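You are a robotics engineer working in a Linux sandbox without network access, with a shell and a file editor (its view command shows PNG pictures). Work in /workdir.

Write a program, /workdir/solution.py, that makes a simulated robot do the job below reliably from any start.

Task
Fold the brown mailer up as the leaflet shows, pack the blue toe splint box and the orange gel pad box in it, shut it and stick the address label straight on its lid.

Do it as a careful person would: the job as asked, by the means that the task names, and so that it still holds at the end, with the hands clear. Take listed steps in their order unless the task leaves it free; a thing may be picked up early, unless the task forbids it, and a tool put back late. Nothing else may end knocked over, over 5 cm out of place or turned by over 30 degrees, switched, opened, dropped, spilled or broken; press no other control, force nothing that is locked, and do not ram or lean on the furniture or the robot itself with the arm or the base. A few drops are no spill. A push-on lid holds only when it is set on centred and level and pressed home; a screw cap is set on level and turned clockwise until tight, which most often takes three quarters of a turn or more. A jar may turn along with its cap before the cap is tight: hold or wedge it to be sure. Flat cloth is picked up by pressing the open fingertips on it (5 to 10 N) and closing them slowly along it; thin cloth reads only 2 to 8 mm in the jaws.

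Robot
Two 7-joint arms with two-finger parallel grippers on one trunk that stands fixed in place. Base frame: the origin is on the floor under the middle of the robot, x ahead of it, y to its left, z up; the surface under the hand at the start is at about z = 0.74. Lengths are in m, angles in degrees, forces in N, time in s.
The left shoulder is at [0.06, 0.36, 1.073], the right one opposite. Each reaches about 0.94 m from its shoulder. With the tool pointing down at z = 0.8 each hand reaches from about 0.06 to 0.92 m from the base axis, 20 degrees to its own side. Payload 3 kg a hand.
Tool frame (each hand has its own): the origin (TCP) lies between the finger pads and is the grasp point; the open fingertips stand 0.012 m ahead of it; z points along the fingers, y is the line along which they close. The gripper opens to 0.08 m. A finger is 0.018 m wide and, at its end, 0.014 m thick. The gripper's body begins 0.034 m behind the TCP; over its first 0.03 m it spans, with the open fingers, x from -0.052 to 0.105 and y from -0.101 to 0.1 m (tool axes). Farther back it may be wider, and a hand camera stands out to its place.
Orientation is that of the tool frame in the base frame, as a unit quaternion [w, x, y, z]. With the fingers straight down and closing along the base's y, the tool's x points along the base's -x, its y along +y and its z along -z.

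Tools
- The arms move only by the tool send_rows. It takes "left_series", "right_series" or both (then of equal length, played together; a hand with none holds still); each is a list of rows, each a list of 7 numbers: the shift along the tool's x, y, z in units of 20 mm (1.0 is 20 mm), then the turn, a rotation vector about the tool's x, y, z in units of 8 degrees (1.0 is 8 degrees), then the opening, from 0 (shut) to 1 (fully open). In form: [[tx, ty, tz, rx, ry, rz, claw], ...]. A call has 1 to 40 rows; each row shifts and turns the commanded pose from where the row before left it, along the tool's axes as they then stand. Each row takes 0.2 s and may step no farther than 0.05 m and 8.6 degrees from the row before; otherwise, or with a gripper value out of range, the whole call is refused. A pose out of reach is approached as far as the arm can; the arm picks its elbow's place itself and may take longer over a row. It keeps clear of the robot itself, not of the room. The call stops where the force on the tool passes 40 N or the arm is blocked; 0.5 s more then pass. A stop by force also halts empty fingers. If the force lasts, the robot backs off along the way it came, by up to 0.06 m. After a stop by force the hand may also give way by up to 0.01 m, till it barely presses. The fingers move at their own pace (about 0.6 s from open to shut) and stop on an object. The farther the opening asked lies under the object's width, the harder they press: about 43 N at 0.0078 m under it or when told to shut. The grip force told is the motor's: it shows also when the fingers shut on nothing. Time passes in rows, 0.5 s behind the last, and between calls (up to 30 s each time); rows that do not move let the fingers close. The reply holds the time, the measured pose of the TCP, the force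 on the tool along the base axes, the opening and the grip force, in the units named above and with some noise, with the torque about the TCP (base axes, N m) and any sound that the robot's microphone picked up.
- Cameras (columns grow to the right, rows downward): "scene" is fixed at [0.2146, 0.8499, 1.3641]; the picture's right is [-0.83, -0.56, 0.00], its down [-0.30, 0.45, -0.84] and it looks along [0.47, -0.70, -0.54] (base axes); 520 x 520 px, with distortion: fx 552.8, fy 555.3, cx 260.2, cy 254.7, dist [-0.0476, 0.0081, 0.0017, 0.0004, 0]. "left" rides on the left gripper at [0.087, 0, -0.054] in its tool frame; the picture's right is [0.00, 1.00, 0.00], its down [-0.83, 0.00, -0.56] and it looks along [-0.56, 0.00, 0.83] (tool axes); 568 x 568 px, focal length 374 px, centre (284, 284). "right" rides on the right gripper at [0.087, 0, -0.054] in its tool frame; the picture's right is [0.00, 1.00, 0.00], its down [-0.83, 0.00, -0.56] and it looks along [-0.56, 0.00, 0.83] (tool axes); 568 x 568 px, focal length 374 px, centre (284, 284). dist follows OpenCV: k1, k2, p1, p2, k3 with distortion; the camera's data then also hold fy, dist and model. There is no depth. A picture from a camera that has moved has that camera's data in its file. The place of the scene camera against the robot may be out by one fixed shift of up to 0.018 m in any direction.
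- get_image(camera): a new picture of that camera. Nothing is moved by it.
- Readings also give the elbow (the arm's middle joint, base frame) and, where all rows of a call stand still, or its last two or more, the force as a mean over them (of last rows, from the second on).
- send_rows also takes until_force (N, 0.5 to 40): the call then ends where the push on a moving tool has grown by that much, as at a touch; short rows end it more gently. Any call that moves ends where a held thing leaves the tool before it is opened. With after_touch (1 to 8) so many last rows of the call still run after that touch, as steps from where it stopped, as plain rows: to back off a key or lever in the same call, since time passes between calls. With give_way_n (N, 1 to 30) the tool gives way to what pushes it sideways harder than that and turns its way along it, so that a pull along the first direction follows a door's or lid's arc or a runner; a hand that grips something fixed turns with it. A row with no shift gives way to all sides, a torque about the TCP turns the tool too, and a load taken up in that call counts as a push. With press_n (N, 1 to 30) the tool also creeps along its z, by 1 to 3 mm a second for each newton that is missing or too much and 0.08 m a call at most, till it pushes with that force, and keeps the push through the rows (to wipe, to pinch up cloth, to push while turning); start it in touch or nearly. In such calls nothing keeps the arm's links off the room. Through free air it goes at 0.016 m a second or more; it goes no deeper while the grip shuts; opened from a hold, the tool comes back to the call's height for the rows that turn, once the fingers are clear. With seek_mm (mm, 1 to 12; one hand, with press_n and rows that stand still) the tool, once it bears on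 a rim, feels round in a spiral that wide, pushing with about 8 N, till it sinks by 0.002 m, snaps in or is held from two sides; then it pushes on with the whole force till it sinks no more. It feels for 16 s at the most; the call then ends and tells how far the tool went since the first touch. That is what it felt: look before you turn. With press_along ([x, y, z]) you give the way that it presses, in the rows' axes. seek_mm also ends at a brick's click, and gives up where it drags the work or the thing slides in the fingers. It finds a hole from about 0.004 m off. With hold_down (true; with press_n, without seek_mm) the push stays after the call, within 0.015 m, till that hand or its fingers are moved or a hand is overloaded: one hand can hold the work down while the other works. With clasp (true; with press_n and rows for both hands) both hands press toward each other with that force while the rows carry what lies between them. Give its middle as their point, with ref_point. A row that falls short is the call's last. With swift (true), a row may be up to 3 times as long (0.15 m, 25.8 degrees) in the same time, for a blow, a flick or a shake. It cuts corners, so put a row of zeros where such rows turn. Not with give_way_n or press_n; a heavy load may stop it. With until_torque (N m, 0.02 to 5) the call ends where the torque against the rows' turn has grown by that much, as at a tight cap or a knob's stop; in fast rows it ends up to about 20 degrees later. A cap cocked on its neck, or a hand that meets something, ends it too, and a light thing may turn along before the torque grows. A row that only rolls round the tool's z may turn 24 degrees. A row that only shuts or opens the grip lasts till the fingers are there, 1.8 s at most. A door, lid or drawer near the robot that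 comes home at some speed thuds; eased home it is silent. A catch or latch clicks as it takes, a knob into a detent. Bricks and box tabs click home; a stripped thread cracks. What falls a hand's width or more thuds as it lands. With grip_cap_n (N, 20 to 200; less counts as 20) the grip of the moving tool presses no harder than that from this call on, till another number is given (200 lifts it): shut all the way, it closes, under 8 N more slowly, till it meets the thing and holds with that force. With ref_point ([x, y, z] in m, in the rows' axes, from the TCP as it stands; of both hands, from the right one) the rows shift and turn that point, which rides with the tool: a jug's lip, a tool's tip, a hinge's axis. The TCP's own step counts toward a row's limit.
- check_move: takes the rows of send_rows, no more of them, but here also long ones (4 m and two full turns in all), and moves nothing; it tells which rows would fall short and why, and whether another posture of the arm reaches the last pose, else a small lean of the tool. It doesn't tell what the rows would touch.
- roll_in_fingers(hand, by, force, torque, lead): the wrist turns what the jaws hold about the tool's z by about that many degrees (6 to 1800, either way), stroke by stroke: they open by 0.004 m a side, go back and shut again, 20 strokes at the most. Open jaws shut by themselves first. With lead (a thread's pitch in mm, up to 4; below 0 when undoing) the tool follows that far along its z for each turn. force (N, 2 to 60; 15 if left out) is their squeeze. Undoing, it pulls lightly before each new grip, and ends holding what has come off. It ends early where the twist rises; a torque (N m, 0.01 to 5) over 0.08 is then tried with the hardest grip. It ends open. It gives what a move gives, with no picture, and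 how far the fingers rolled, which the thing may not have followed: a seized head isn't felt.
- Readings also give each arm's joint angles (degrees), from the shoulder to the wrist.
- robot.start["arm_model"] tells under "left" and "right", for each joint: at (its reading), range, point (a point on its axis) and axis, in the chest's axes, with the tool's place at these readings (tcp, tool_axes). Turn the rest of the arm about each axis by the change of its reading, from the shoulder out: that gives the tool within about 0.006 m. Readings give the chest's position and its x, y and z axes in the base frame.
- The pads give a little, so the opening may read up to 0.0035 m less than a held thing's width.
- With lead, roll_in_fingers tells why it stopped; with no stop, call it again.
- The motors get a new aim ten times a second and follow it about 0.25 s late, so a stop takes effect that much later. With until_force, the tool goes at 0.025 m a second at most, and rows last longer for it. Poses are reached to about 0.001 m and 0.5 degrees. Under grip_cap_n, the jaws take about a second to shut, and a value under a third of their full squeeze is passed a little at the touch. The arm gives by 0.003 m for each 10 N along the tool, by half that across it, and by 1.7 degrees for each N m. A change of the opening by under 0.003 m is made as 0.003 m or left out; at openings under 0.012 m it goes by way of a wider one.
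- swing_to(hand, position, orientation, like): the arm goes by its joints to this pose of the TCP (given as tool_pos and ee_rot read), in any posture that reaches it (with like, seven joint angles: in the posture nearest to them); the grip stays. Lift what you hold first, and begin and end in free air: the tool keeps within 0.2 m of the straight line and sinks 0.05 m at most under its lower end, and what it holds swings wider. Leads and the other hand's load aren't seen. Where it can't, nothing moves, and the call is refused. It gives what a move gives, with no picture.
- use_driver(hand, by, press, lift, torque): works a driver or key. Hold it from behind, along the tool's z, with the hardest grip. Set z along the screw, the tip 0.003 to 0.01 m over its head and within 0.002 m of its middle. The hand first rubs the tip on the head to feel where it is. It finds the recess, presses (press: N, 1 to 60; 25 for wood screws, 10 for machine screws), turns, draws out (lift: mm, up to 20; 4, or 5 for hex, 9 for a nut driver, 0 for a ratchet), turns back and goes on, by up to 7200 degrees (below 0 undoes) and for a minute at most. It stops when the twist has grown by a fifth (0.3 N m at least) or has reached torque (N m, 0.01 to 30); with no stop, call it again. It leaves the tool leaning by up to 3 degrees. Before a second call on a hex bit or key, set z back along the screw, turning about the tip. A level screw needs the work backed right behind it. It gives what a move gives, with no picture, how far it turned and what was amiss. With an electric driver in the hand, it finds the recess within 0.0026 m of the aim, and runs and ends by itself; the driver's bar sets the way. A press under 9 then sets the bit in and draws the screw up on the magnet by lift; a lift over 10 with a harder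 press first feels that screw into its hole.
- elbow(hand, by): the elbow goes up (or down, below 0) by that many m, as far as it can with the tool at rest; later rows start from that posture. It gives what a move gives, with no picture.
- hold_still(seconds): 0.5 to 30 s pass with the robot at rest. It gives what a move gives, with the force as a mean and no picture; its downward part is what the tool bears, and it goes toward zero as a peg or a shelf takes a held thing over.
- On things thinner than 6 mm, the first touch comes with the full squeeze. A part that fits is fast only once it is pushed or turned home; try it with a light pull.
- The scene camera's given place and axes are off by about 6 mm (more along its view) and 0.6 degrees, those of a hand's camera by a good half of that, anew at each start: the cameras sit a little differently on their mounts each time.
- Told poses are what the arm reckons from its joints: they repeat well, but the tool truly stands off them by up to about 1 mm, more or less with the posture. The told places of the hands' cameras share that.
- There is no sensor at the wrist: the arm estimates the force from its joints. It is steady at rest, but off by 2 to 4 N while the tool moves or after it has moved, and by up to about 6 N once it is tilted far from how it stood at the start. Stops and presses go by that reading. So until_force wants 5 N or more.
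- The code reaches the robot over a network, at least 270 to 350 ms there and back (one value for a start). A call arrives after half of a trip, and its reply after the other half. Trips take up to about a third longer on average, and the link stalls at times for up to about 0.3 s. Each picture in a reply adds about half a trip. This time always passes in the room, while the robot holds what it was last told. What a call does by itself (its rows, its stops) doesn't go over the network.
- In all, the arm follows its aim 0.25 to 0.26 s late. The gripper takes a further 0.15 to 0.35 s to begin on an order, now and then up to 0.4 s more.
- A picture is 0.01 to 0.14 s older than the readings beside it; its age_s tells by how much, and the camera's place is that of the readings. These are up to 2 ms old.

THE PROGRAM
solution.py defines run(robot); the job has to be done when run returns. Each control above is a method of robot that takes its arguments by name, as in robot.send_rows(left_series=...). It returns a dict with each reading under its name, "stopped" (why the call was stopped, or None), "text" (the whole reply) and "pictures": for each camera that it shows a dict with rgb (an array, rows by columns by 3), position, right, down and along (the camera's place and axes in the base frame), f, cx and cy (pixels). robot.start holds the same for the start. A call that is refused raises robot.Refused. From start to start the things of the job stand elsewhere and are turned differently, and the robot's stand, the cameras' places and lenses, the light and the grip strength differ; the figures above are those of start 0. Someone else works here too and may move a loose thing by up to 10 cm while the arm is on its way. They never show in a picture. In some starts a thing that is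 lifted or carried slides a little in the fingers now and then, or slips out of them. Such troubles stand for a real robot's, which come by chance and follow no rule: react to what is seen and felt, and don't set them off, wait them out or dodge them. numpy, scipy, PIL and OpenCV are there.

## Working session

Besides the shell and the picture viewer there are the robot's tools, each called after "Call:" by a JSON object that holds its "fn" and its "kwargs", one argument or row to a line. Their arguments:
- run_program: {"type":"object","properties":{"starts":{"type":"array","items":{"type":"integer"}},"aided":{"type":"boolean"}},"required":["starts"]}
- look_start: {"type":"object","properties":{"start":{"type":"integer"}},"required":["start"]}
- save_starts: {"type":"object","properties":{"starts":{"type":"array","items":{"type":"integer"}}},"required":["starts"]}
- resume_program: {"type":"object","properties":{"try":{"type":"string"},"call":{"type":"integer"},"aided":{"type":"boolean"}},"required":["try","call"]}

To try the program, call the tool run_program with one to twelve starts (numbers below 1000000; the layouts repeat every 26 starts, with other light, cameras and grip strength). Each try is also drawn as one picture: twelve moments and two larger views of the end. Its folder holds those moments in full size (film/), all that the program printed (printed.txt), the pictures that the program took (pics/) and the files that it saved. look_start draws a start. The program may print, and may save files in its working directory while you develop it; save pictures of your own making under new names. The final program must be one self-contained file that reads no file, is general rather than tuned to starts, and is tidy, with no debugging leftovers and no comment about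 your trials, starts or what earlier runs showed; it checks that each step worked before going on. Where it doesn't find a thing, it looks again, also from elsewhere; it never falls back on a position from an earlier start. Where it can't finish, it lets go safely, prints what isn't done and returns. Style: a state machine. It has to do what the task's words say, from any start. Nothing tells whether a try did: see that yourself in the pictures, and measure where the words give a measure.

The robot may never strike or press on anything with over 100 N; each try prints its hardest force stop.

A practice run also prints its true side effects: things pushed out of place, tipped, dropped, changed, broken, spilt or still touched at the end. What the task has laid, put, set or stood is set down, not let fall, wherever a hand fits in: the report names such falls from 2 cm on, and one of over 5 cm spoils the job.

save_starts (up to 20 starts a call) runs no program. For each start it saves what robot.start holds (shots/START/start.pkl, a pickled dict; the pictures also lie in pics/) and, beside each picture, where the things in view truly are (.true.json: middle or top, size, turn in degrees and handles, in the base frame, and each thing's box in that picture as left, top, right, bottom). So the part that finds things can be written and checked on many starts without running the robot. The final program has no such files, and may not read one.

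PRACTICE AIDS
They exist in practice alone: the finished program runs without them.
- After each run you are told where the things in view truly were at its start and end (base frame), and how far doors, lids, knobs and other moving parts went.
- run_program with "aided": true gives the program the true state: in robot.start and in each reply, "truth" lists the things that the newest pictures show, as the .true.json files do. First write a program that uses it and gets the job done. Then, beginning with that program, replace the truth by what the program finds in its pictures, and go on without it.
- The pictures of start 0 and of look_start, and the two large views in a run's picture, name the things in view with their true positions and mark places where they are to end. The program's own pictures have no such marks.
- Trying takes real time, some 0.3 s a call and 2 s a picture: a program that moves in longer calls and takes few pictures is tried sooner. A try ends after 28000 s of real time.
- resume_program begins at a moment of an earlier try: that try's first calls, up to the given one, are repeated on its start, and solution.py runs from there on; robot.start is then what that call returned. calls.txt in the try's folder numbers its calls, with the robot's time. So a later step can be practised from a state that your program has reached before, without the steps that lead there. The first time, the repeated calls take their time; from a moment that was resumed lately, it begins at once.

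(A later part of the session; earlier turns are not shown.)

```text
truly, at the end (base frame, m): brown mailer middle [0.526, 0.098, 0.741], turned 0.0 degrees; address label middle [0.526, 0.099, 0.802], turned 1.0 degrees; brown mailer front wall middle [0.526, 0.041, 0.772], turned to 89.4 degrees (shut 90.0, open 0.0); brown mailer tuck flap middle [0.526, 0.044, 0.771], turned to 88.2 degrees (shut 90.0, open 0.0); brown mailer lid middle [0.526, 0.099, 0.8], turned to 91.4 degrees (shut 90.0, open 0.0); brown mailer left wall top middle [0.436, 0.098, 0.803], turned to 88.0 degrees (shut 90.0, open 0.0); brown mailer right wall top middle [0.616, 0.099, 0.803], turned to 86.0 degrees (shut 90.0, open 0.0); brown mailer left lid wing middle [0.443, 0.098, 0.778], turned to 88.0 degrees (shut 90.0, open 0.0); brown mailer right lid wing middle [0.608, 0.1, 0.778], turned to 89.0 degrees (shut 90.0, open 0.0); brown mailer left inner wall middle [0.439, 0.098, 0.773], turned to 92.2 degrees (shut 90.0, open 0.0); brown mailer right inner wall middle [0.612, 0.099, 0.773], turned to 93.3 degrees (shut 90.0, open 0.0); brown mailer left outer wall middle [0.432, 0.098, 0.772], turned to 89.6 degrees (shut 90.0, open 0.0); brown mailer right outer wall middle [0.619, 0.099, 0.772], turned to 89.6 degrees (shut 90.0, open 0.0); brown mailer back wall middle [0.525, 0.154, 0.772], turned to 91.0 degrees (shut 90.0, open 0.0); label feeder middle [0.766, -0.306, 0.777], turned -58.0 degrees
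truly, parts that move: brown mailer right lid wing turns from 90 (shut) to 0 (open) degrees: 0 at the start, 0 to 148.9 on the way, 89 at the end; brown mailer left lid wing turns from 90 (shut) to 0 (open) degrees: 0 at the start, 0 to 147.5 on the way, 88 at the end; brown mailer right back ear turns from 90 (shut) to 0 (open) degrees: 0 at the start, -78.9 to 133.3 on the way, 89.5 at the end; brown mailer left back ear turns from 90 (shut) to 0 (open) degrees: 0 at the start, -78.9 to 142.6 on the way, 89.5 at the end; brown mailer right inner wall turns from 90 (shut) to 0 (open) degrees: 0 at the start, 0 to 120 on the way, 93.3 at the end; brown mailer left inner wall turns from 90 (shut) to 0 (open) degrees: 0 at the start, 0 to 108.4 on the way, 92.2 at the end; brown mailer right wall top turns from 90 (shut) to 0 (open) degrees: 0 at the start, 0 to 88.8 on the way, 86 at the end; brown mailer left wall top turns from 90 (shut) to 0 (open) degrees: 0 at the start, 0 to 99.1 on the way, 88 at the end
Could not move the two boxes out of the way: the orange box has moved.
Could not pack the gel pad box: made-up slip.
The mailer is packed, shut and labelled.

start 33: the program ran to its end; ended at 381 s after 197 calls; force stops 2, the hardest at 40 N; side effects: none; picture: runs/085_start33/film.png
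truly, at the start (base frame, m): brown mailer middle [0.639, 0.002, 0.741], turned -8.0 degrees; blue toe splint box middle [0.618, 0.372, 0.749], turned 10.0 degrees; brown mailer inside top [0.639, 0.006, 0.743], turned -8.0 degrees; orange gel pad box middle [0.492, 0.326, 0.748], turned 107.0 degrees; address label middle [0.516, -0.269, 0.815], turned -118.0 degrees; label feeder middle [0.554, -0.289, 0.777], turned -118.0 degrees; brown mailer front wall middle [0.627, -0.084, 0.741], turned to 0.0 degrees (shut 90.0, open 0.0); brown mailer right front ear middle [0.74, -0.099, 0.741], turned to -0.0 degrees (shut 90.0, open 0.0); brown mailer left front ear middle [0.513, -0.066, 0.741], turned to -0.0 degrees (shut 90.0, open 0.0); brown mailer tuck flap middle [0.675, 0.254, 0.741], turned to -0.0 degrees (shut 90.0, open 0.0); brown mailer left lid wing middle [0.56, 0.188, 0.741], turned to 0.0 degrees (shut 90.0, open 0.0); brown mailer right outer wall middle [0.762, -0.015, 0.741], turned to -0.0 degrees (shut 90.0, open 0.0); brown mailer right wall top middle [0.795, -0.02, 0.741], turned to 0.0 degrees (shut 90.0, open 0.0); brown mailer left outer wall middle [0.516, 0.02, 0.741], turned to -0.0 degrees (shut 90.0, open 0.0); brown mailer lid middle [0.663, 0.173, 0.741], turned to -0.0 degrees (shut 90.0, open 0.0); brown mailer right inner wall middle [0.828, -0.025, 0.741], turned to 0.0 degrees (shut 90.0, open 0.0)
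truly, at the end (base frame, m): brown mailer middle [0.439, 0.099, 0.741], turned -2.0 degrees; blue toe splint box middle [0.675, 0.445, 0.749], turned 10.0 degrees; brown mailer inside top [0.439, 0.103, 0.743], turned -2.0 degrees; orange gel pad box middle [0.495, 0.506, 0.748], turned -180.0 degrees; address label middle [0.516, -0.269, 0.815], turned -118.0 degrees; brown mailer tuck flap middle [0.446, 0.312, 0.854], turned to 35.7 degrees (shut 90.0, open 0.0); brown mailer front wall middle [0.436, 0.012, 0.742], turned to 1.3 degrees (shut 90.0, open 0.0); brown mailer right front ear middle [0.55, 0.009, 0.742], turned to 0.1 degrees (shut 90.0, open 0.0); brown mailer right outer wall middle [0.563, 0.094, 0.742], turned to 0.5 degrees (shut 90.0, open 0.0); brown mailer back wall middle [0.442, 0.182, 0.757], turned to 30.6 degrees (shut 90.0, open 0.0); brown mailer right lid wing middle [0.527, 0.241, 0.821], turned to 86.7 degrees (shut 90.0, open 0.0); brown mailer lid middle [0.444, 0.255, 0.801], turned to 0.6 degrees (shut 90.0, open 0.0); brown mailer right wall top middle [0.596, 0.093, 0.742], turned to 0.2 degrees (shut 90.0, open 0.0); brown mailer right back ear middle [0.556, 0.176, 0.756], turned to 0.0 degrees (shut 90.0, open 0.0); brown mailer left front ear middle [0.321, 0.017, 0.742], turned to -0.0 degrees (shut 90.0, open 0.0); brown mailer left lid wing middle [0.361, 0.247, 0.821], turned to 87.2 degrees (shut 90.0, open 0.0)
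truly, parts that move: brown mailer front wall turns from 90 (shut) to 0 (open) degrees: 0 at the start, 0 to 5.4 on the way, 1.3 at the end; brown mailer right front ear turns from 90 (shut) to 0 (open) degrees: -0 at the start, -0 to 0.1 on the way, 0.1 at the end; brown mailer left front ear turns from 90 (shut) to 0 (open) degrees: -0 at the start, -0 to -0 on the way, -0 at the end; brown mailer tuck flap turns from 90 (shut) to 0 (open) degrees: -0 at the start, -0 to 162.2 on the way, 35.7 at the end; brown mailer left lid wing turns from 90 (shut) to 0 (open) degrees: 0 at the start, 0 to 149.8 on the way, 87.2 at the end; brown mailer right outer wall turns from 90 (shut) to 0 (open) degrees: -0 at the start, -0 to 1 on the way, 0.5 at the end; brown mailer right wall top turns from 90 (shut) to 0 (open) degrees: 0 at the start, 0 to 0.2 on the way, 0.2 at the end; brown mailer left outer wall turns from 90 (shut) to 0 (open) degrees: -0 at the start, -0.9 to -0 on the way, -0.9 at the end
Could not raise the back wall: a hand was stopped: stopped in row 9 (right hand): the force on the tool passed its limit at 40 N (t.
Could not raise the back wall: a hand was stopped: stopped in row 4 (left hand): the force on the tool passed its limit at 40 N (th.
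Could not raise the back wall: the mailer is not in sight.
Not done: raise the back wall; raise the front wall; fold the left ears in; fold the right ears in; roll the right wall in; roll the left wall in; pack the toe splint box; pack the gel pad box; shut the lid; lay the label on the lid; press the label down.

start 34: the program ran to its end; ended at 1121 s after 491 calls; force stops 0; side effects: parcel splint was dropped, not set down; blue toe splint box was let fall 7 cm into its place; picture: runs/085_start34/film.png
truly, at the start (base frame, m): brown mailer middle [0.62, 0.112, 0.741], turned -167.0 degrees; blue toe splint box middle [0.563, 0.429, 0.749], turned 107.0 degrees; brown mailer inside top [0.621, 0.108, 0.743], turned -167.0 degrees; orange gel pad box middle [0.801, 0.289, 0.748], turned 56.0 degrees; address label middle [0.601, -0.273, 0.815], turned -103.0 degrees; brown mailer right front ear middle [0.489, 0.17, 0.741], turned to -0.0 degrees (shut 90.0, open 0.0); brown mailer right lid wing middle [0.556, -0.08, 0.741], turned to 0.0 degrees (shut 90.0, open 0.0); label feeder middle [0.643, -0.282, 0.777], turned -103.0 degrees; brown mailer tuck flap middle [0.676, -0.136, 0.741], turned to -0.0 degrees (shut 90.0, open 0.0); brown mailer front wall middle [0.601, 0.197, 0.741], turned to 0.0 degrees (shut 90.0, open 0.0); brown mailer lid middle [0.658, -0.056, 0.741], turned to -0.0 degrees (shut 90.0, open 0.0); brown mailer right back ear middle [0.527, 0.003, 0.741], turned to 0.0 degrees (shut 90.0, open 0.0); brown mailer back wall middle [0.639, 0.027, 0.741], turned to -0.0 degrees (shut 90.0, open 0.0); brown mailer right outer wall middle [0.499, 0.085, 0.741], turned to -0.0 degrees (shut 90.0, open 0.0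); brown mailer right wall top middle [0.466, 0.077, 0.741], turned to -0.0 degrees (shut 90.0, open 0.0); brown mailer right inner wall middle [0.433, 0.07, 0.741], turned to -0.0 degrees (shut 90.0, open 0.0)
truly, at the end (base frame, m): address label middle [0.578, 0.098, 0.802], turned 0.0 degrees; brown mailer front wall middle [0.579, 0.038, 0.772], turned to 89.2 degrees (shut 90.0, open 0.0); brown mailer tuck flap middle [0.579, 0.041, 0.771], turned to 88.3 degrees (shut 90.0, open 0.0); brown mailer lid middle [0.578, 0.095, 0.8], turned to 91.2 degrees (shut 90.0, open 0.0); brown mailer left wall top middle [0.488, 0.094, 0.803], turned to 88.6 degrees (shut 90.0, open 0.0); brown mailer right wall top middle [0.668, 0.095, 0.803], turned to 79.1 degrees (shut 90.0, open 0.0); brown mailer left lid wing middle [0.496, 0.095, 0.778], turned to 89.0 degrees (shut 90.0, open 0.0); brown mailer right lid wing middle [0.661, 0.096, 0.778], turned to 89.0 degrees (shut 90.0, open 0.0); brown mailer left inner wall middle [0.492, 0.094, 0.773], turned to 90.8 degrees (shut 90.0, open 0.0); brown mailer right inner wall middle [0.665, 0.095, 0.774], turned to 100.1 degrees (shut 90.0, open 0.0); brown mailer left outer wall middle [0.485, 0.094, 0.772], turned to 89.5 degrees (shut 90.0, open 0.0); brown mailer right outer wall middle [0.672, 0.095, 0.772], turned to 89.6 degrees (shut 90.0, open 0.0); brown mailer back wall middle [0.578, 0.15, 0.772], turned to 91.2 degrees (shut 90.0, open 0.0); label feeder middle [0.643, -0.282, 0.777], turned -103.0 degrees
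truly, parts that move: brown mailer right front ear turns from 90 (shut) to 0 (open) degrees: -0 at the start, -0 to 149.1 on the way, 89.5 at the end; brown mailer right lid wing turns from 90 (shut) to 0 (open) degrees: 0 at the start, 0 to 149.4 on the way, 89 at the end; brown mailer tuck flap turns from 90 (shut) to 0 (open) degrees: -0 at the start, -0 to 162.7 on the way, 88.3 at the end; brown mailer front wall turns from 90 (shut) to 0 (open) degrees: 0 at the start, 0 to 131 on the way, 89.2 at the end; brown mailer lid turns from 90 (shut) to 0 (open) degrees: -0 at the start, -113.9 to 91.3 on the way, 91.2 at the end; brown mailer right back ear turns from 90 (shut) to 0 (open) degrees: 0 at the start, -71.3 to 136.8 on the way, 89.5 at the end; brown mailer back wall turns from 90 (shut) to 0 (open) degrees: -0 at the start, -0.1 to 158.8 on the way, 91.2 at the end; brown mailer right outer wall turns from 90 (shut) to 0 (open) degrees: -0 at the start, -0 to 90.4 on the way, 89.6 at the end
Could not pack the toe splint box: made-up slip.
The mailer is packed, shut and labelled.

start 35: the program ran to its end; ended at 991 s after 445 calls; force stops 1, the hardest at 101 N; side effects: none; picture: runs/085_start35/film.png
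truly, at the start (base frame, m): brown mailer middle [0.536, 0.162, 0.741], turned -81.0 degrees; blue toe splint box middle [0.604, 0.457, 0.749], turned 46.0 degrees; brown mailer inside top [0.54, 0.163, 0.743], turned -81.0 degrees; orange gel pad box middle [0.804, 0.395, 0.748], turned 15.0 degrees; address label middle [0.719, -0.194, 0.815], turned -58.0 degrees; brown mailer right inner wall middle [0.565, -0.027, 0.741], turned to 0.0 degrees (shut 90.0, open 0.0); brown mailer right front ear middle [0.469, 0.036, 0.741], turned to -0.0 degrees (shut 90.0, open 0.0); brown mailer right wall top middle [0.56, 0.006, 0.741], turned to 0.0 degrees (shut 90.0, open 0.0); brown mailer right outer wall middle [0.555, 0.04, 0.741], turned to -0.0 degrees (shut 90.0, open 0.0); brown mailer left inner wall middle [0.507, 0.351, 0.741], turned to 0.0 degrees (shut 90.0, open 0.0); brown mailer left wall top middle [0.512, 0.318, 0.741], turned to 0.0 degrees (shut 90.0, open 0.0); brown mailer right back ear middle [0.638, 0.062, 0.741], turned to 0.0 degrees (shut 90.0, open 0.0); brown mailer left outer wall middle [0.517, 0.285, 0.741], turned to -0.0 degrees (shut 90.0, open 0.0); brown mailer front wall middle [0.45, 0.149, 0.741], turned to 0.0 degrees (shut 90.0, open 0.0); brown mailer left front ear middle [0.434, 0.263, 0.741], turned to -0.0 degrees (shut 90.0, open 0.0); brown mailer left back ear middle [0.603, 0.289, 0.741], turned to 0.0 degrees (shut 90.0, open 0.0)
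truly, at the end (base frame, m): brown mailer middle [0.492, -0.001, 0.741], turned -90.0 degrees; blue toe splint box middle [0.498, 0.222, 0.792], turned -94.0 degrees; brown mailer inside top [0.496, -0.001, 0.743], turned -90.0 degrees; orange gel pad box middle [0.804, 0.395, 0.748], turned 15.0 degrees; address label middle [0.719, -0.194, 0.815], turned -58.0 degrees; brown mailer right lid wing middle [0.592, -0.085, 0.844], turned to 86.6 degrees (shut 90.0, open 0.0); brown mailer tuck flap middle [0.66, -0.001, 0.869], turned to 49.0 degrees (shut 90.0, open 0.0); brown mailer right wall top middle [0.492, -0.091, 0.803], turned to 80.0 degrees (shut 90.0, open 0.0); brown mailer left lid wing middle [0.592, 0.082, 0.844], turned to 86.6 degrees (shut 90.0, open 0.0); brown mailer lid middle [0.6, -0.001, 0.823], turned to -67.4 degrees (shut 90.0, open 0.0); brown mailer right outer wall middle [0.492, -0.095, 0.772], turned to 89.6 degrees (shut 90.0, open 0.0); brown mailer right inner wall middle [0.492, -0.087, 0.774], turned to 99.2 degrees (shut 90.0, open 0.0); label feeder middle [0.755, -0.172, 0.777], turned -58.0 degrees; brown mailer left wall top middle [0.492, 0.089, 0.803], turned to 87.8 degrees (shut 90.0, open 0.0); brown mailer back wall middle [0.549, -0.001, 0.772], turned to 89.3 degrees (shut 90.0, open 0.0); brown mailer left outer wall middle [0.492, 0.092, 0.772], turned to 89.5 degrees (shut 90.0, open 0.0)
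truly, parts that move: brown mailer right inner wall turns from 90 (shut) to 0 (open) degrees: 0 at the start, 0 to 110.5 on the way, 99.2 at the end; brown mailer right front ear turns from 90 (shut) to 0 (open) degrees: -0 at the start, -0 to 150 on the way, 89.5 at the end; brown mailer right wall top turns from 90 (shut) to 0 (open) degrees: 0 at the start, 0 to 86.3 on the way, 80 at the end; brown mailer right outer wall turns from 90 (shut) to 0 (open) degrees: -0 at the start, -0 to 90.4 on the way, 89.6 at the end; brown mailer left inner wall turns from 90 (shut) to 0 (open) degrees: 0 at the start, 0 to 111.2 on the way, 91.5 at the end; brown mailer left wall top turns from 90 (shut) to 0 (open) degrees: 0 at the start, 0 to 98.3 on the way, 87.8 at the end; brown mailer right back ear turns from 90 (shut) to 0 (open) degrees: 0 at the start, -77.6 to 143.1 on the way, 89.5 at the end; brown mailer left outer wall turns from 90 (shut) to 0 (open) degrees: -0 at the start, -0.5 to 90.4 on the way, 89.5 at the end
Could not move the two boxes out of the way: the blue box has moved.
Could not pack the toe splint box: made-up slip.
Could not pack the toe splint box: a hand was stopped: stopped in row 4 (left hand): the force on the tool passed its limit at 101 N (t.
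Could not pack the toe splint box: the blue box is not in sight.
Not done: pack the toe splint box; pack the gel pad box; shut the lid; lay the label on the lid; press the label down.

start 36: the program ran to its end; ended at 1100 s after 489 calls; force stops 0; side effects: none; picture: runs/085_start36/film.png
truly, at the start (base frame, m): brown mailer middle [0.539, 0.107, 0.741], turned -85.0 degrees; blue toe splint box middle [0.55, 0.437, 0.749], turned 19.0 degrees; brown mailer inside top [0.543, 0.107, 0.743], turned -85.0 degrees; orange gel pad box middle [0.755, 0.36, 0.748], turned -117.0 degrees; address label middle [0.662, -0.206, 0.815], turned -68.0 degrees; brown mailer right wall top middle [0.553, -0.05, 0.741], turned to 0.0 degrees (shut 90.0, open 0.0); brown mailer right inner wall middle [0.556, -0.084, 0.741], turned to 0.0 degrees (shut 90.0, open 0.0); brown mailer right outer wall middle [0.55, -0.017, 0.741], turned to -0.0 degrees (shut 90.0, open 0.0); brown mailer right front ear middle [0.464, -0.015, 0.741], turned to -0.0 degrees (shut 90.0, open 0.0); brown mailer right back ear middle [0.634, 0.0, 0.741], turned to 0.0 degrees (shut 90.0, open 0.0); brown mailer front wall middle [0.452, 0.099, 0.741], turned to -0.0 degrees (shut 90.0, open 0.0); label feeder middle [0.702, -0.19, 0.777], turned -68.0 degrees; brown mailer back wall middle [0.626, 0.115, 0.741], turned to -0.0 degrees (shut 90.0, open 0.0); brown mailer left inner wall middle [0.521, 0.297, 0.741], turned to 0.0 degrees (shut 90.0, open 0.0); brown mailer left wall top middle [0.524, 0.264, 0.741], turned to 0.0 degrees (shut 90.0, open 0.0); brown mailer right lid wing middle [0.721, 0.018, 0.741], turned to 0.0 degrees (shut 90.0, open 0.0)
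truly, at the end (base frame, m): brown mailer middle [0.579, 0.136, 0.741], turned 0.0 degrees; address label middle [0.578, 0.138, 0.802], turned 1.0 degrees; brown mailer front wall middle [0.579, 0.079, 0.772], turned to 89.3 degrees (shut 90.0, open 0.0); brown mailer tuck flap middle [0.579, 0.082, 0.771], turned to 88.2 degrees (shut 90.0, open 0.0); brown mailer lid middle [0.579, 0.136, 0.8], turned to 91.3 degrees (shut 90.0, open 0.0); brown mailer left wall top middle [0.489, 0.135, 0.803], turned to 88.5 degrees (shut 90.0, open 0.0); brown mailer right wall top middle [0.669, 0.137, 0.803], turned to 79.9 degrees (shut 90.0, open 0.0); brown mailer left lid wing middle [0.496, 0.136, 0.778], turned to 89.0 degrees (shut 90.0, open 0.0); brown mailer right lid wing middle [0.661, 0.137, 0.778], turned to 89.0 degrees (shut 90.0, open 0.0); brown mailer right inner wall middle [0.665, 0.137, 0.774], turned to 99.3 degrees (shut 90.0, open 0.0); brown mailer left inner wall middle [0.492, 0.135, 0.773], turned to 90.8 degrees (shut 90.0, open 0.0); label feeder middle [0.702, -0.19, 0.777], turned -68.0 degrees; brown mailer left outer wall middle [0.485, 0.135, 0.772], turned to 89.5 degrees (shut 90.0, open 0.0); brown mailer right outer wall middle [0.672, 0.137, 0.772], turned to 89.6 degrees (shut 90.0, open 0.0); brown mailer back wall middle [0.578, 0.192, 0.772], turned to 91.1 degrees (shut 90.0, open 0.0)
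truly, parts that move: brown mailer right wall top turns from 90 (shut) to 0 (open) degrees: 0 at the start, 0 to 83 on the way, 79.9 at the end; brown mailer right inner wall turns from 90 (shut) to 0 (open) degrees: 0 at the start, 0 to 119.7 on the way, 99.3 at the end; brown mailer right outer wall turns from 90 (shut) to 0 (open) degrees: -0 at the start, -0 to 90.4 on the way, 89.6 at the end; brown mailer right front ear turns from 90 (shut) to 0 (open) degrees: -0 at the start, -0 to 148.3 on the way, 89.5 at the end; brown mailer right back ear turns from 90 (shut) to 0 (open) degrees: 0 at the start, -71.8 to 143.2 on the way, 89.5 at the end; brown mailer front wall turns from 90 (shut) to 0 (open) degrees: -0 at the start, -0 to 131.7 on the way, 89.3 at the end; brown mailer back wall turns from 90 (shut) to 0 (open) degrees: -0 at the start, -0 to 158.9 on the way, 91.1 at the end; brown mailer left inner wall turns from 90 (shut) to 0 (open) degrees: 0 at the start, 0 to 104.6 on the way, 90.8 at the end
Could not pack the toe splint box: made-up slip.
The mailer is packed, shut and labelled.

start 37: the program ran to its end; ended at 1103 s after 498 calls; force stops 0; side effects: none; picture: runs/085_start37/film.png
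truly, at the start (base frame, m): brown mailer middle [0.574, 0.065, 0.741], turned 86.0 degrees; blue toe splint box middle [0.659, 0.559, 0.749], turned 75.0 degrees; brown mailer inside top [0.57, 0.065, 0.743], turned 86.0 degrees; orange gel pad box middle [0.675, 0.332, 0.748], turned -163.0 degrees; address label middle [0.742, -0.239, 0.815], turned -105.0 degrees; brown mailer right inner wall middle [0.585, 0.256, 0.741], turned to 0.0 degrees (shut 90.0, open 0.0); brown mailer right wall top middle [0.583, 0.223, 0.741], turned to 0.0 degrees (shut 90.0, open 0.0); brown mailer left back ear middle [0.481, -0.044, 0.741], turned to 0.0 degrees (shut 90.0, open 0.0); brown mailer right outer wall middle [0.581, 0.189, 0.741], turned to -0.0 degrees (shut 90.0, open 0.0); brown mailer right back ear middle [0.495, 0.185, 0.741], turned to 0.0 degrees (shut 90.0, open 0.0); brown mailer left outer wall middle [0.566, -0.059, 0.741], turned to -0.0 degrees (shut 90.0, open 0.0); brown mailer left lid wing middle [0.394, -0.029, 0.741], turned to 0.0 degrees (shut 90.0, open 0.0); brown mailer left wall top middle [0.564, -0.093, 0.741], turned to 0.0 degrees (shut 90.0, open 0.0); brown mailer left inner wall middle [0.562, -0.126, 0.741], turned to 0.0 degrees (shut 90.0, open 0.0); brown mailer back wall middle [0.487, 0.07, 0.741], turned to -0.0 degrees (shut 90.0, open 0.0); brown mailer lid middle [0.401, 0.076, 0.741], turned to -0.0 degrees (shut 90.0, open 0.0)
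truly, at the end (base frame, m): address label middle [0.525, 0.097, 0.802], turned 0.0 degrees; brown mailer front wall middle [0.525, 0.039, 0.772], turned to 89.3 degrees (shut 90.0, open 0.0); brown mailer tuck flap middle [0.525, 0.042, 0.771], turned to 88.3 degrees (shut 90.0, open 0.0); brown mailer lid middle [0.524, 0.096, 0.8], turned to 91.3 degrees (shut 90.0, open 0.0); brown mailer left wall top middle [0.434, 0.095, 0.803], turned to 87.8 degrees (shut 90.0, open 0.0); brown mailer right wall top middle [0.614, 0.096, 0.803], turned to 76.5 degrees (shut 90.0, open 0.0); brown mailer left lid wing middle [0.442, 0.096, 0.778], turned to 89.0 degrees (shut 90.0, open 0.0); brown mailer right lid wing middle [0.607, 0.097, 0.778], turned to 89.0 degrees (shut 90.0, open 0.0); brown mailer left inner wall middle [0.438, 0.095, 0.773], turned to 91.6 degrees (shut 90.0, open 0.0); brown mailer right inner wall middle [0.611, 0.096, 0.774], turned to 102.7 degrees (shut 90.0, open 0.0); brown mailer left outer wall middle [0.431, 0.095, 0.772], turned to 89.5 degrees (shut 90.0, open 0.0); brown mailer right outer wall middle [0.618, 0.096, 0.772], turned to 89.7 degrees (shut 90.0, open 0.0); brown mailer back wall middle [0.524, 0.151, 0.772], turned to 91.1 degrees (shut 90.0, open 0.0); label feeder middle [0.783, -0.25, 0.777], turned -105.0 degrees
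truly, parts that move: brown mailer right inner wall turns from 90 (shut) to 0 (open) degrees: 0 at the start, 0 to 122.5 on the way, 102.7 at the end; brown mailer right wall top turns from 90 (shut) to 0 (open) degrees: 0 at the start, 0 to 80.1 on the way, 76.5 at the end; brown mailer left back ear turns from 90 (shut) to 0 (open) degrees: 0 at the start, -74.3 to 135.8 on the way, 89.5 at the end; brown mailer right outer wall turns from 90 (shut) to 0 (open) degrees: -0 at the start, -0 to 90.5 on the way, 89.7 at the end; brown mailer right back ear turns from 90 (shut) to 0 (open) degrees: 0 at the start, -74.3 to 130.2 on the way, 89.5 at the end; brown mailer left outer wall turns from 90 (shut) to 0 (open) degrees: -0 at the start, -0.3 to 90.4 on the way, 89.5 at the end; brown mailer left lid wing turns from 90 (shut) to 0 (open) degrees: 0 at the start, 0 to 149.7 on the way, 89 at the end; brown mailer left wall top turns from 90 (shut) to 0 (open) degrees: 0 at the start, 0 to 99.1 on the way, 87.8 at the end
Could not pack the gel pad box: the orange box has moved.
Could not pack the gel pad box: made-up slip.
The mailer is packed, shut and labelled.

start 38: the program ran to its end; ended at 1085 s after 472 calls; force stops 0; side effects: none; picture: runs/085_start38/film.png
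truly, at the start (base frame, m): brown mailer middle [0.62, 0.03, 0.741], turned -56.0 degrees; blue toe splint box middle [0.496, 0.373, 0.749], turned 87.0 degrees; brown mailer inside top [0.624, 0.032, 0.743], turned -56.0 degrees; orange gel pad box middle [0.708, 0.34, 0.748], turned 144.0 degrees; address label middle [0.692, -0.341, 0.815], turned -65.0 degrees; brown mailer left inner wall middle [0.514, 0.189, 0.741], turned to 0.0 degrees (shut 90.0, open 0.0); brown mailer left wall top middle [0.532, 0.161, 0.741], turned to 0.0 degrees (shut 90.0, open 0.0); brown mailer left outer wall middle [0.551, 0.133, 0.741], turned to -0.0 degrees (shut 90.0, open 0.0); brown mailer left back ear middle [0.627, 0.173, 0.741], turned to 0.0 degrees (shut 90.0, open 0.0); brown mailer right front ear middle [0.613, -0.113, 0.741], turned to -0.0 degrees (shut 90.0, open 0.0); brown mailer left front ear middle [0.485, 0.078, 0.741], turned to -0.0 degrees (shut 90.0, open 0.0); brown mailer front wall middle [0.548, -0.018, 0.741], turned to 0.0 degrees (shut 90.0, open 0.0); brown mailer left lid wing middle [0.706, 0.213, 0.741], turned to 0.0 degrees (shut 90.0, open 0.0); brown mailer right outer wall middle [0.689, -0.073, 0.741], turned to -0.0 degrees (shut 90.0, open 0.0); brown mailer right wall top middle [0.708, -0.101, 0.741], turned to 0.0 degrees (shut 90.0, open 0.0); brown mailer right inner wall middle [0.727, -0.129, 0.741], turned to 0.0 degrees (shut 90.0, open 0.0)
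truly, at the end (base frame, m): brown mailer middle [0.526, 0.095, 0.741], turned 1.0 degrees; address label middle [0.526, 0.097, 0.802], turned 1.0 degrees; brown mailer front wall middle [0.527, 0.038, 0.772], turned to 89.3 degrees (shut 90.0, open 0.0); brown mailer tuck flap middle [0.527, 0.041, 0.771], turned to 88.2 degrees (shut 90.0, open 0.0); brown mailer lid middle [0.526, 0.095, 0.8], turned to 91.3 degrees (shut 90.0, open 0.0); brown mailer left wall top middle [0.435, 0.092, 0.803], turned to 88.8 degrees (shut 90.0, open 0.0); brown mailer right wall top middle [0.616, 0.097, 0.803], turned to 85.3 degrees (shut 90.0, open 0.0); brown mailer left lid wing middle [0.443, 0.093, 0.778], turned to 89.0 degrees (shut 90.0, open 0.0); brown mailer right lid wing middle [0.608, 0.098, 0.778], turned to 89.0 degrees (shut 90.0, open 0.0); brown mailer left inner wall middle [0.439, 0.093, 0.773], turned to 90.5 degrees (shut 90.0, open 0.0); brown mailer left outer wall middle [0.432, 0.092, 0.772], turned to 89.5 degrees (shut 90.0, open 0.0); brown mailer right inner wall middle [0.612, 0.097, 0.773], turned to 94.0 degrees (shut 90.0, open 0.0); brown mailer right outer wall middle [0.619, 0.097, 0.772], turned to 89.6 degrees (shut 90.0, open 0.0); brown mailer back wall middle [0.524, 0.151, 0.772], turned to 91.1 degrees (shut 90.0, open 0.0); label feeder middle [0.731, -0.323, 0.777], turned -65.0 degrees
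truly, parts that move: brown mailer left inner wall turns from 90 (shut) to 0 (open) degrees: 0 at the start, 0 to 106 on the way, 90.5 at the end; brown mailer left wall top turns from 90 (shut) to 0 (open) degrees: 0 at the start, 0 to 98.2 on the way, 88.8 at the end; brown mailer left outer wall turns from 90 (shut) to 0 (open) degrees: -0 at the start, -0.4 to 90.4 on the way, 89.5 at the end; brown mailer left back ear turns from 90 (shut) to 0 (open) degrees: 0 at the start, -76.9 to 133.7 on the way, 89.5 at the end; brown mailer right front ear turns from 90 (shut) to 0 (open) degrees: -0 at the start, -0 to 149.2 on the way, 89.5 at the end; brown mailer left front ear turns from 90 (shut) to 0 (open) degrees: -0 at the start, -0 to 148.2 on the way, 89.5 at the end; brown mailer front wall turns from 90 (shut) to 0 (open) degrees: 0 at the start, 0 to 132.3 on the way, 89.3 at the end; brown mailer left lid wing turns from 90 (shut) to 0 (open) degrees: 0 at the start, 0 to 148.1 on the way, 89 at the end
Could not pack the gel pad box: made-up slip.
The mailer is packed, shut and labelled.
```

```bash
cd /workdir; ls; wc -l src/*.py; cat solution.py | head -40; ls runs | tail -30
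```

```text
__pycache__
core.py
d1.py
d2.py
d3.py
d4.py
d5.py
d6.py
d7.py
d8.py
data.py
dev.py
geom.py
last.sh
lib.py
mk.sh
mock.py
mont.py
ops.py
pics
prog.py
rect.py
rs.py
runs
shots
solution.py
src
start0
tmp
tr.sh
v1.py
v2.py
v3.py
v4.py
v5.py
v6.py
v7.py
v8.py
vis.py
  397 src/1_motion.py
  407 src/2_vision.py
  250 src/3_plan.py
  645 src/4_job.py
 1699 total
import sys; sys.path.insert(0,'/workdir')
import dev
def run(robot): dev.run(robot,resume=None,tries=3,setup='x10',fine=1.1)
081_start0
082_start1
082_start2
082_start3
082_start4
083_start0
083_start1
083_start10
083_start11
083_start12
083_start2
083_start4
083_start5
083_start6
083_start7
083_start8
083_start9
084_start4
085_start26
085_start27
085_start28
085_start30
085_start31
085_start32
085_start33
085_start34
085_start35
085_start36
085_start37
085_start38
```

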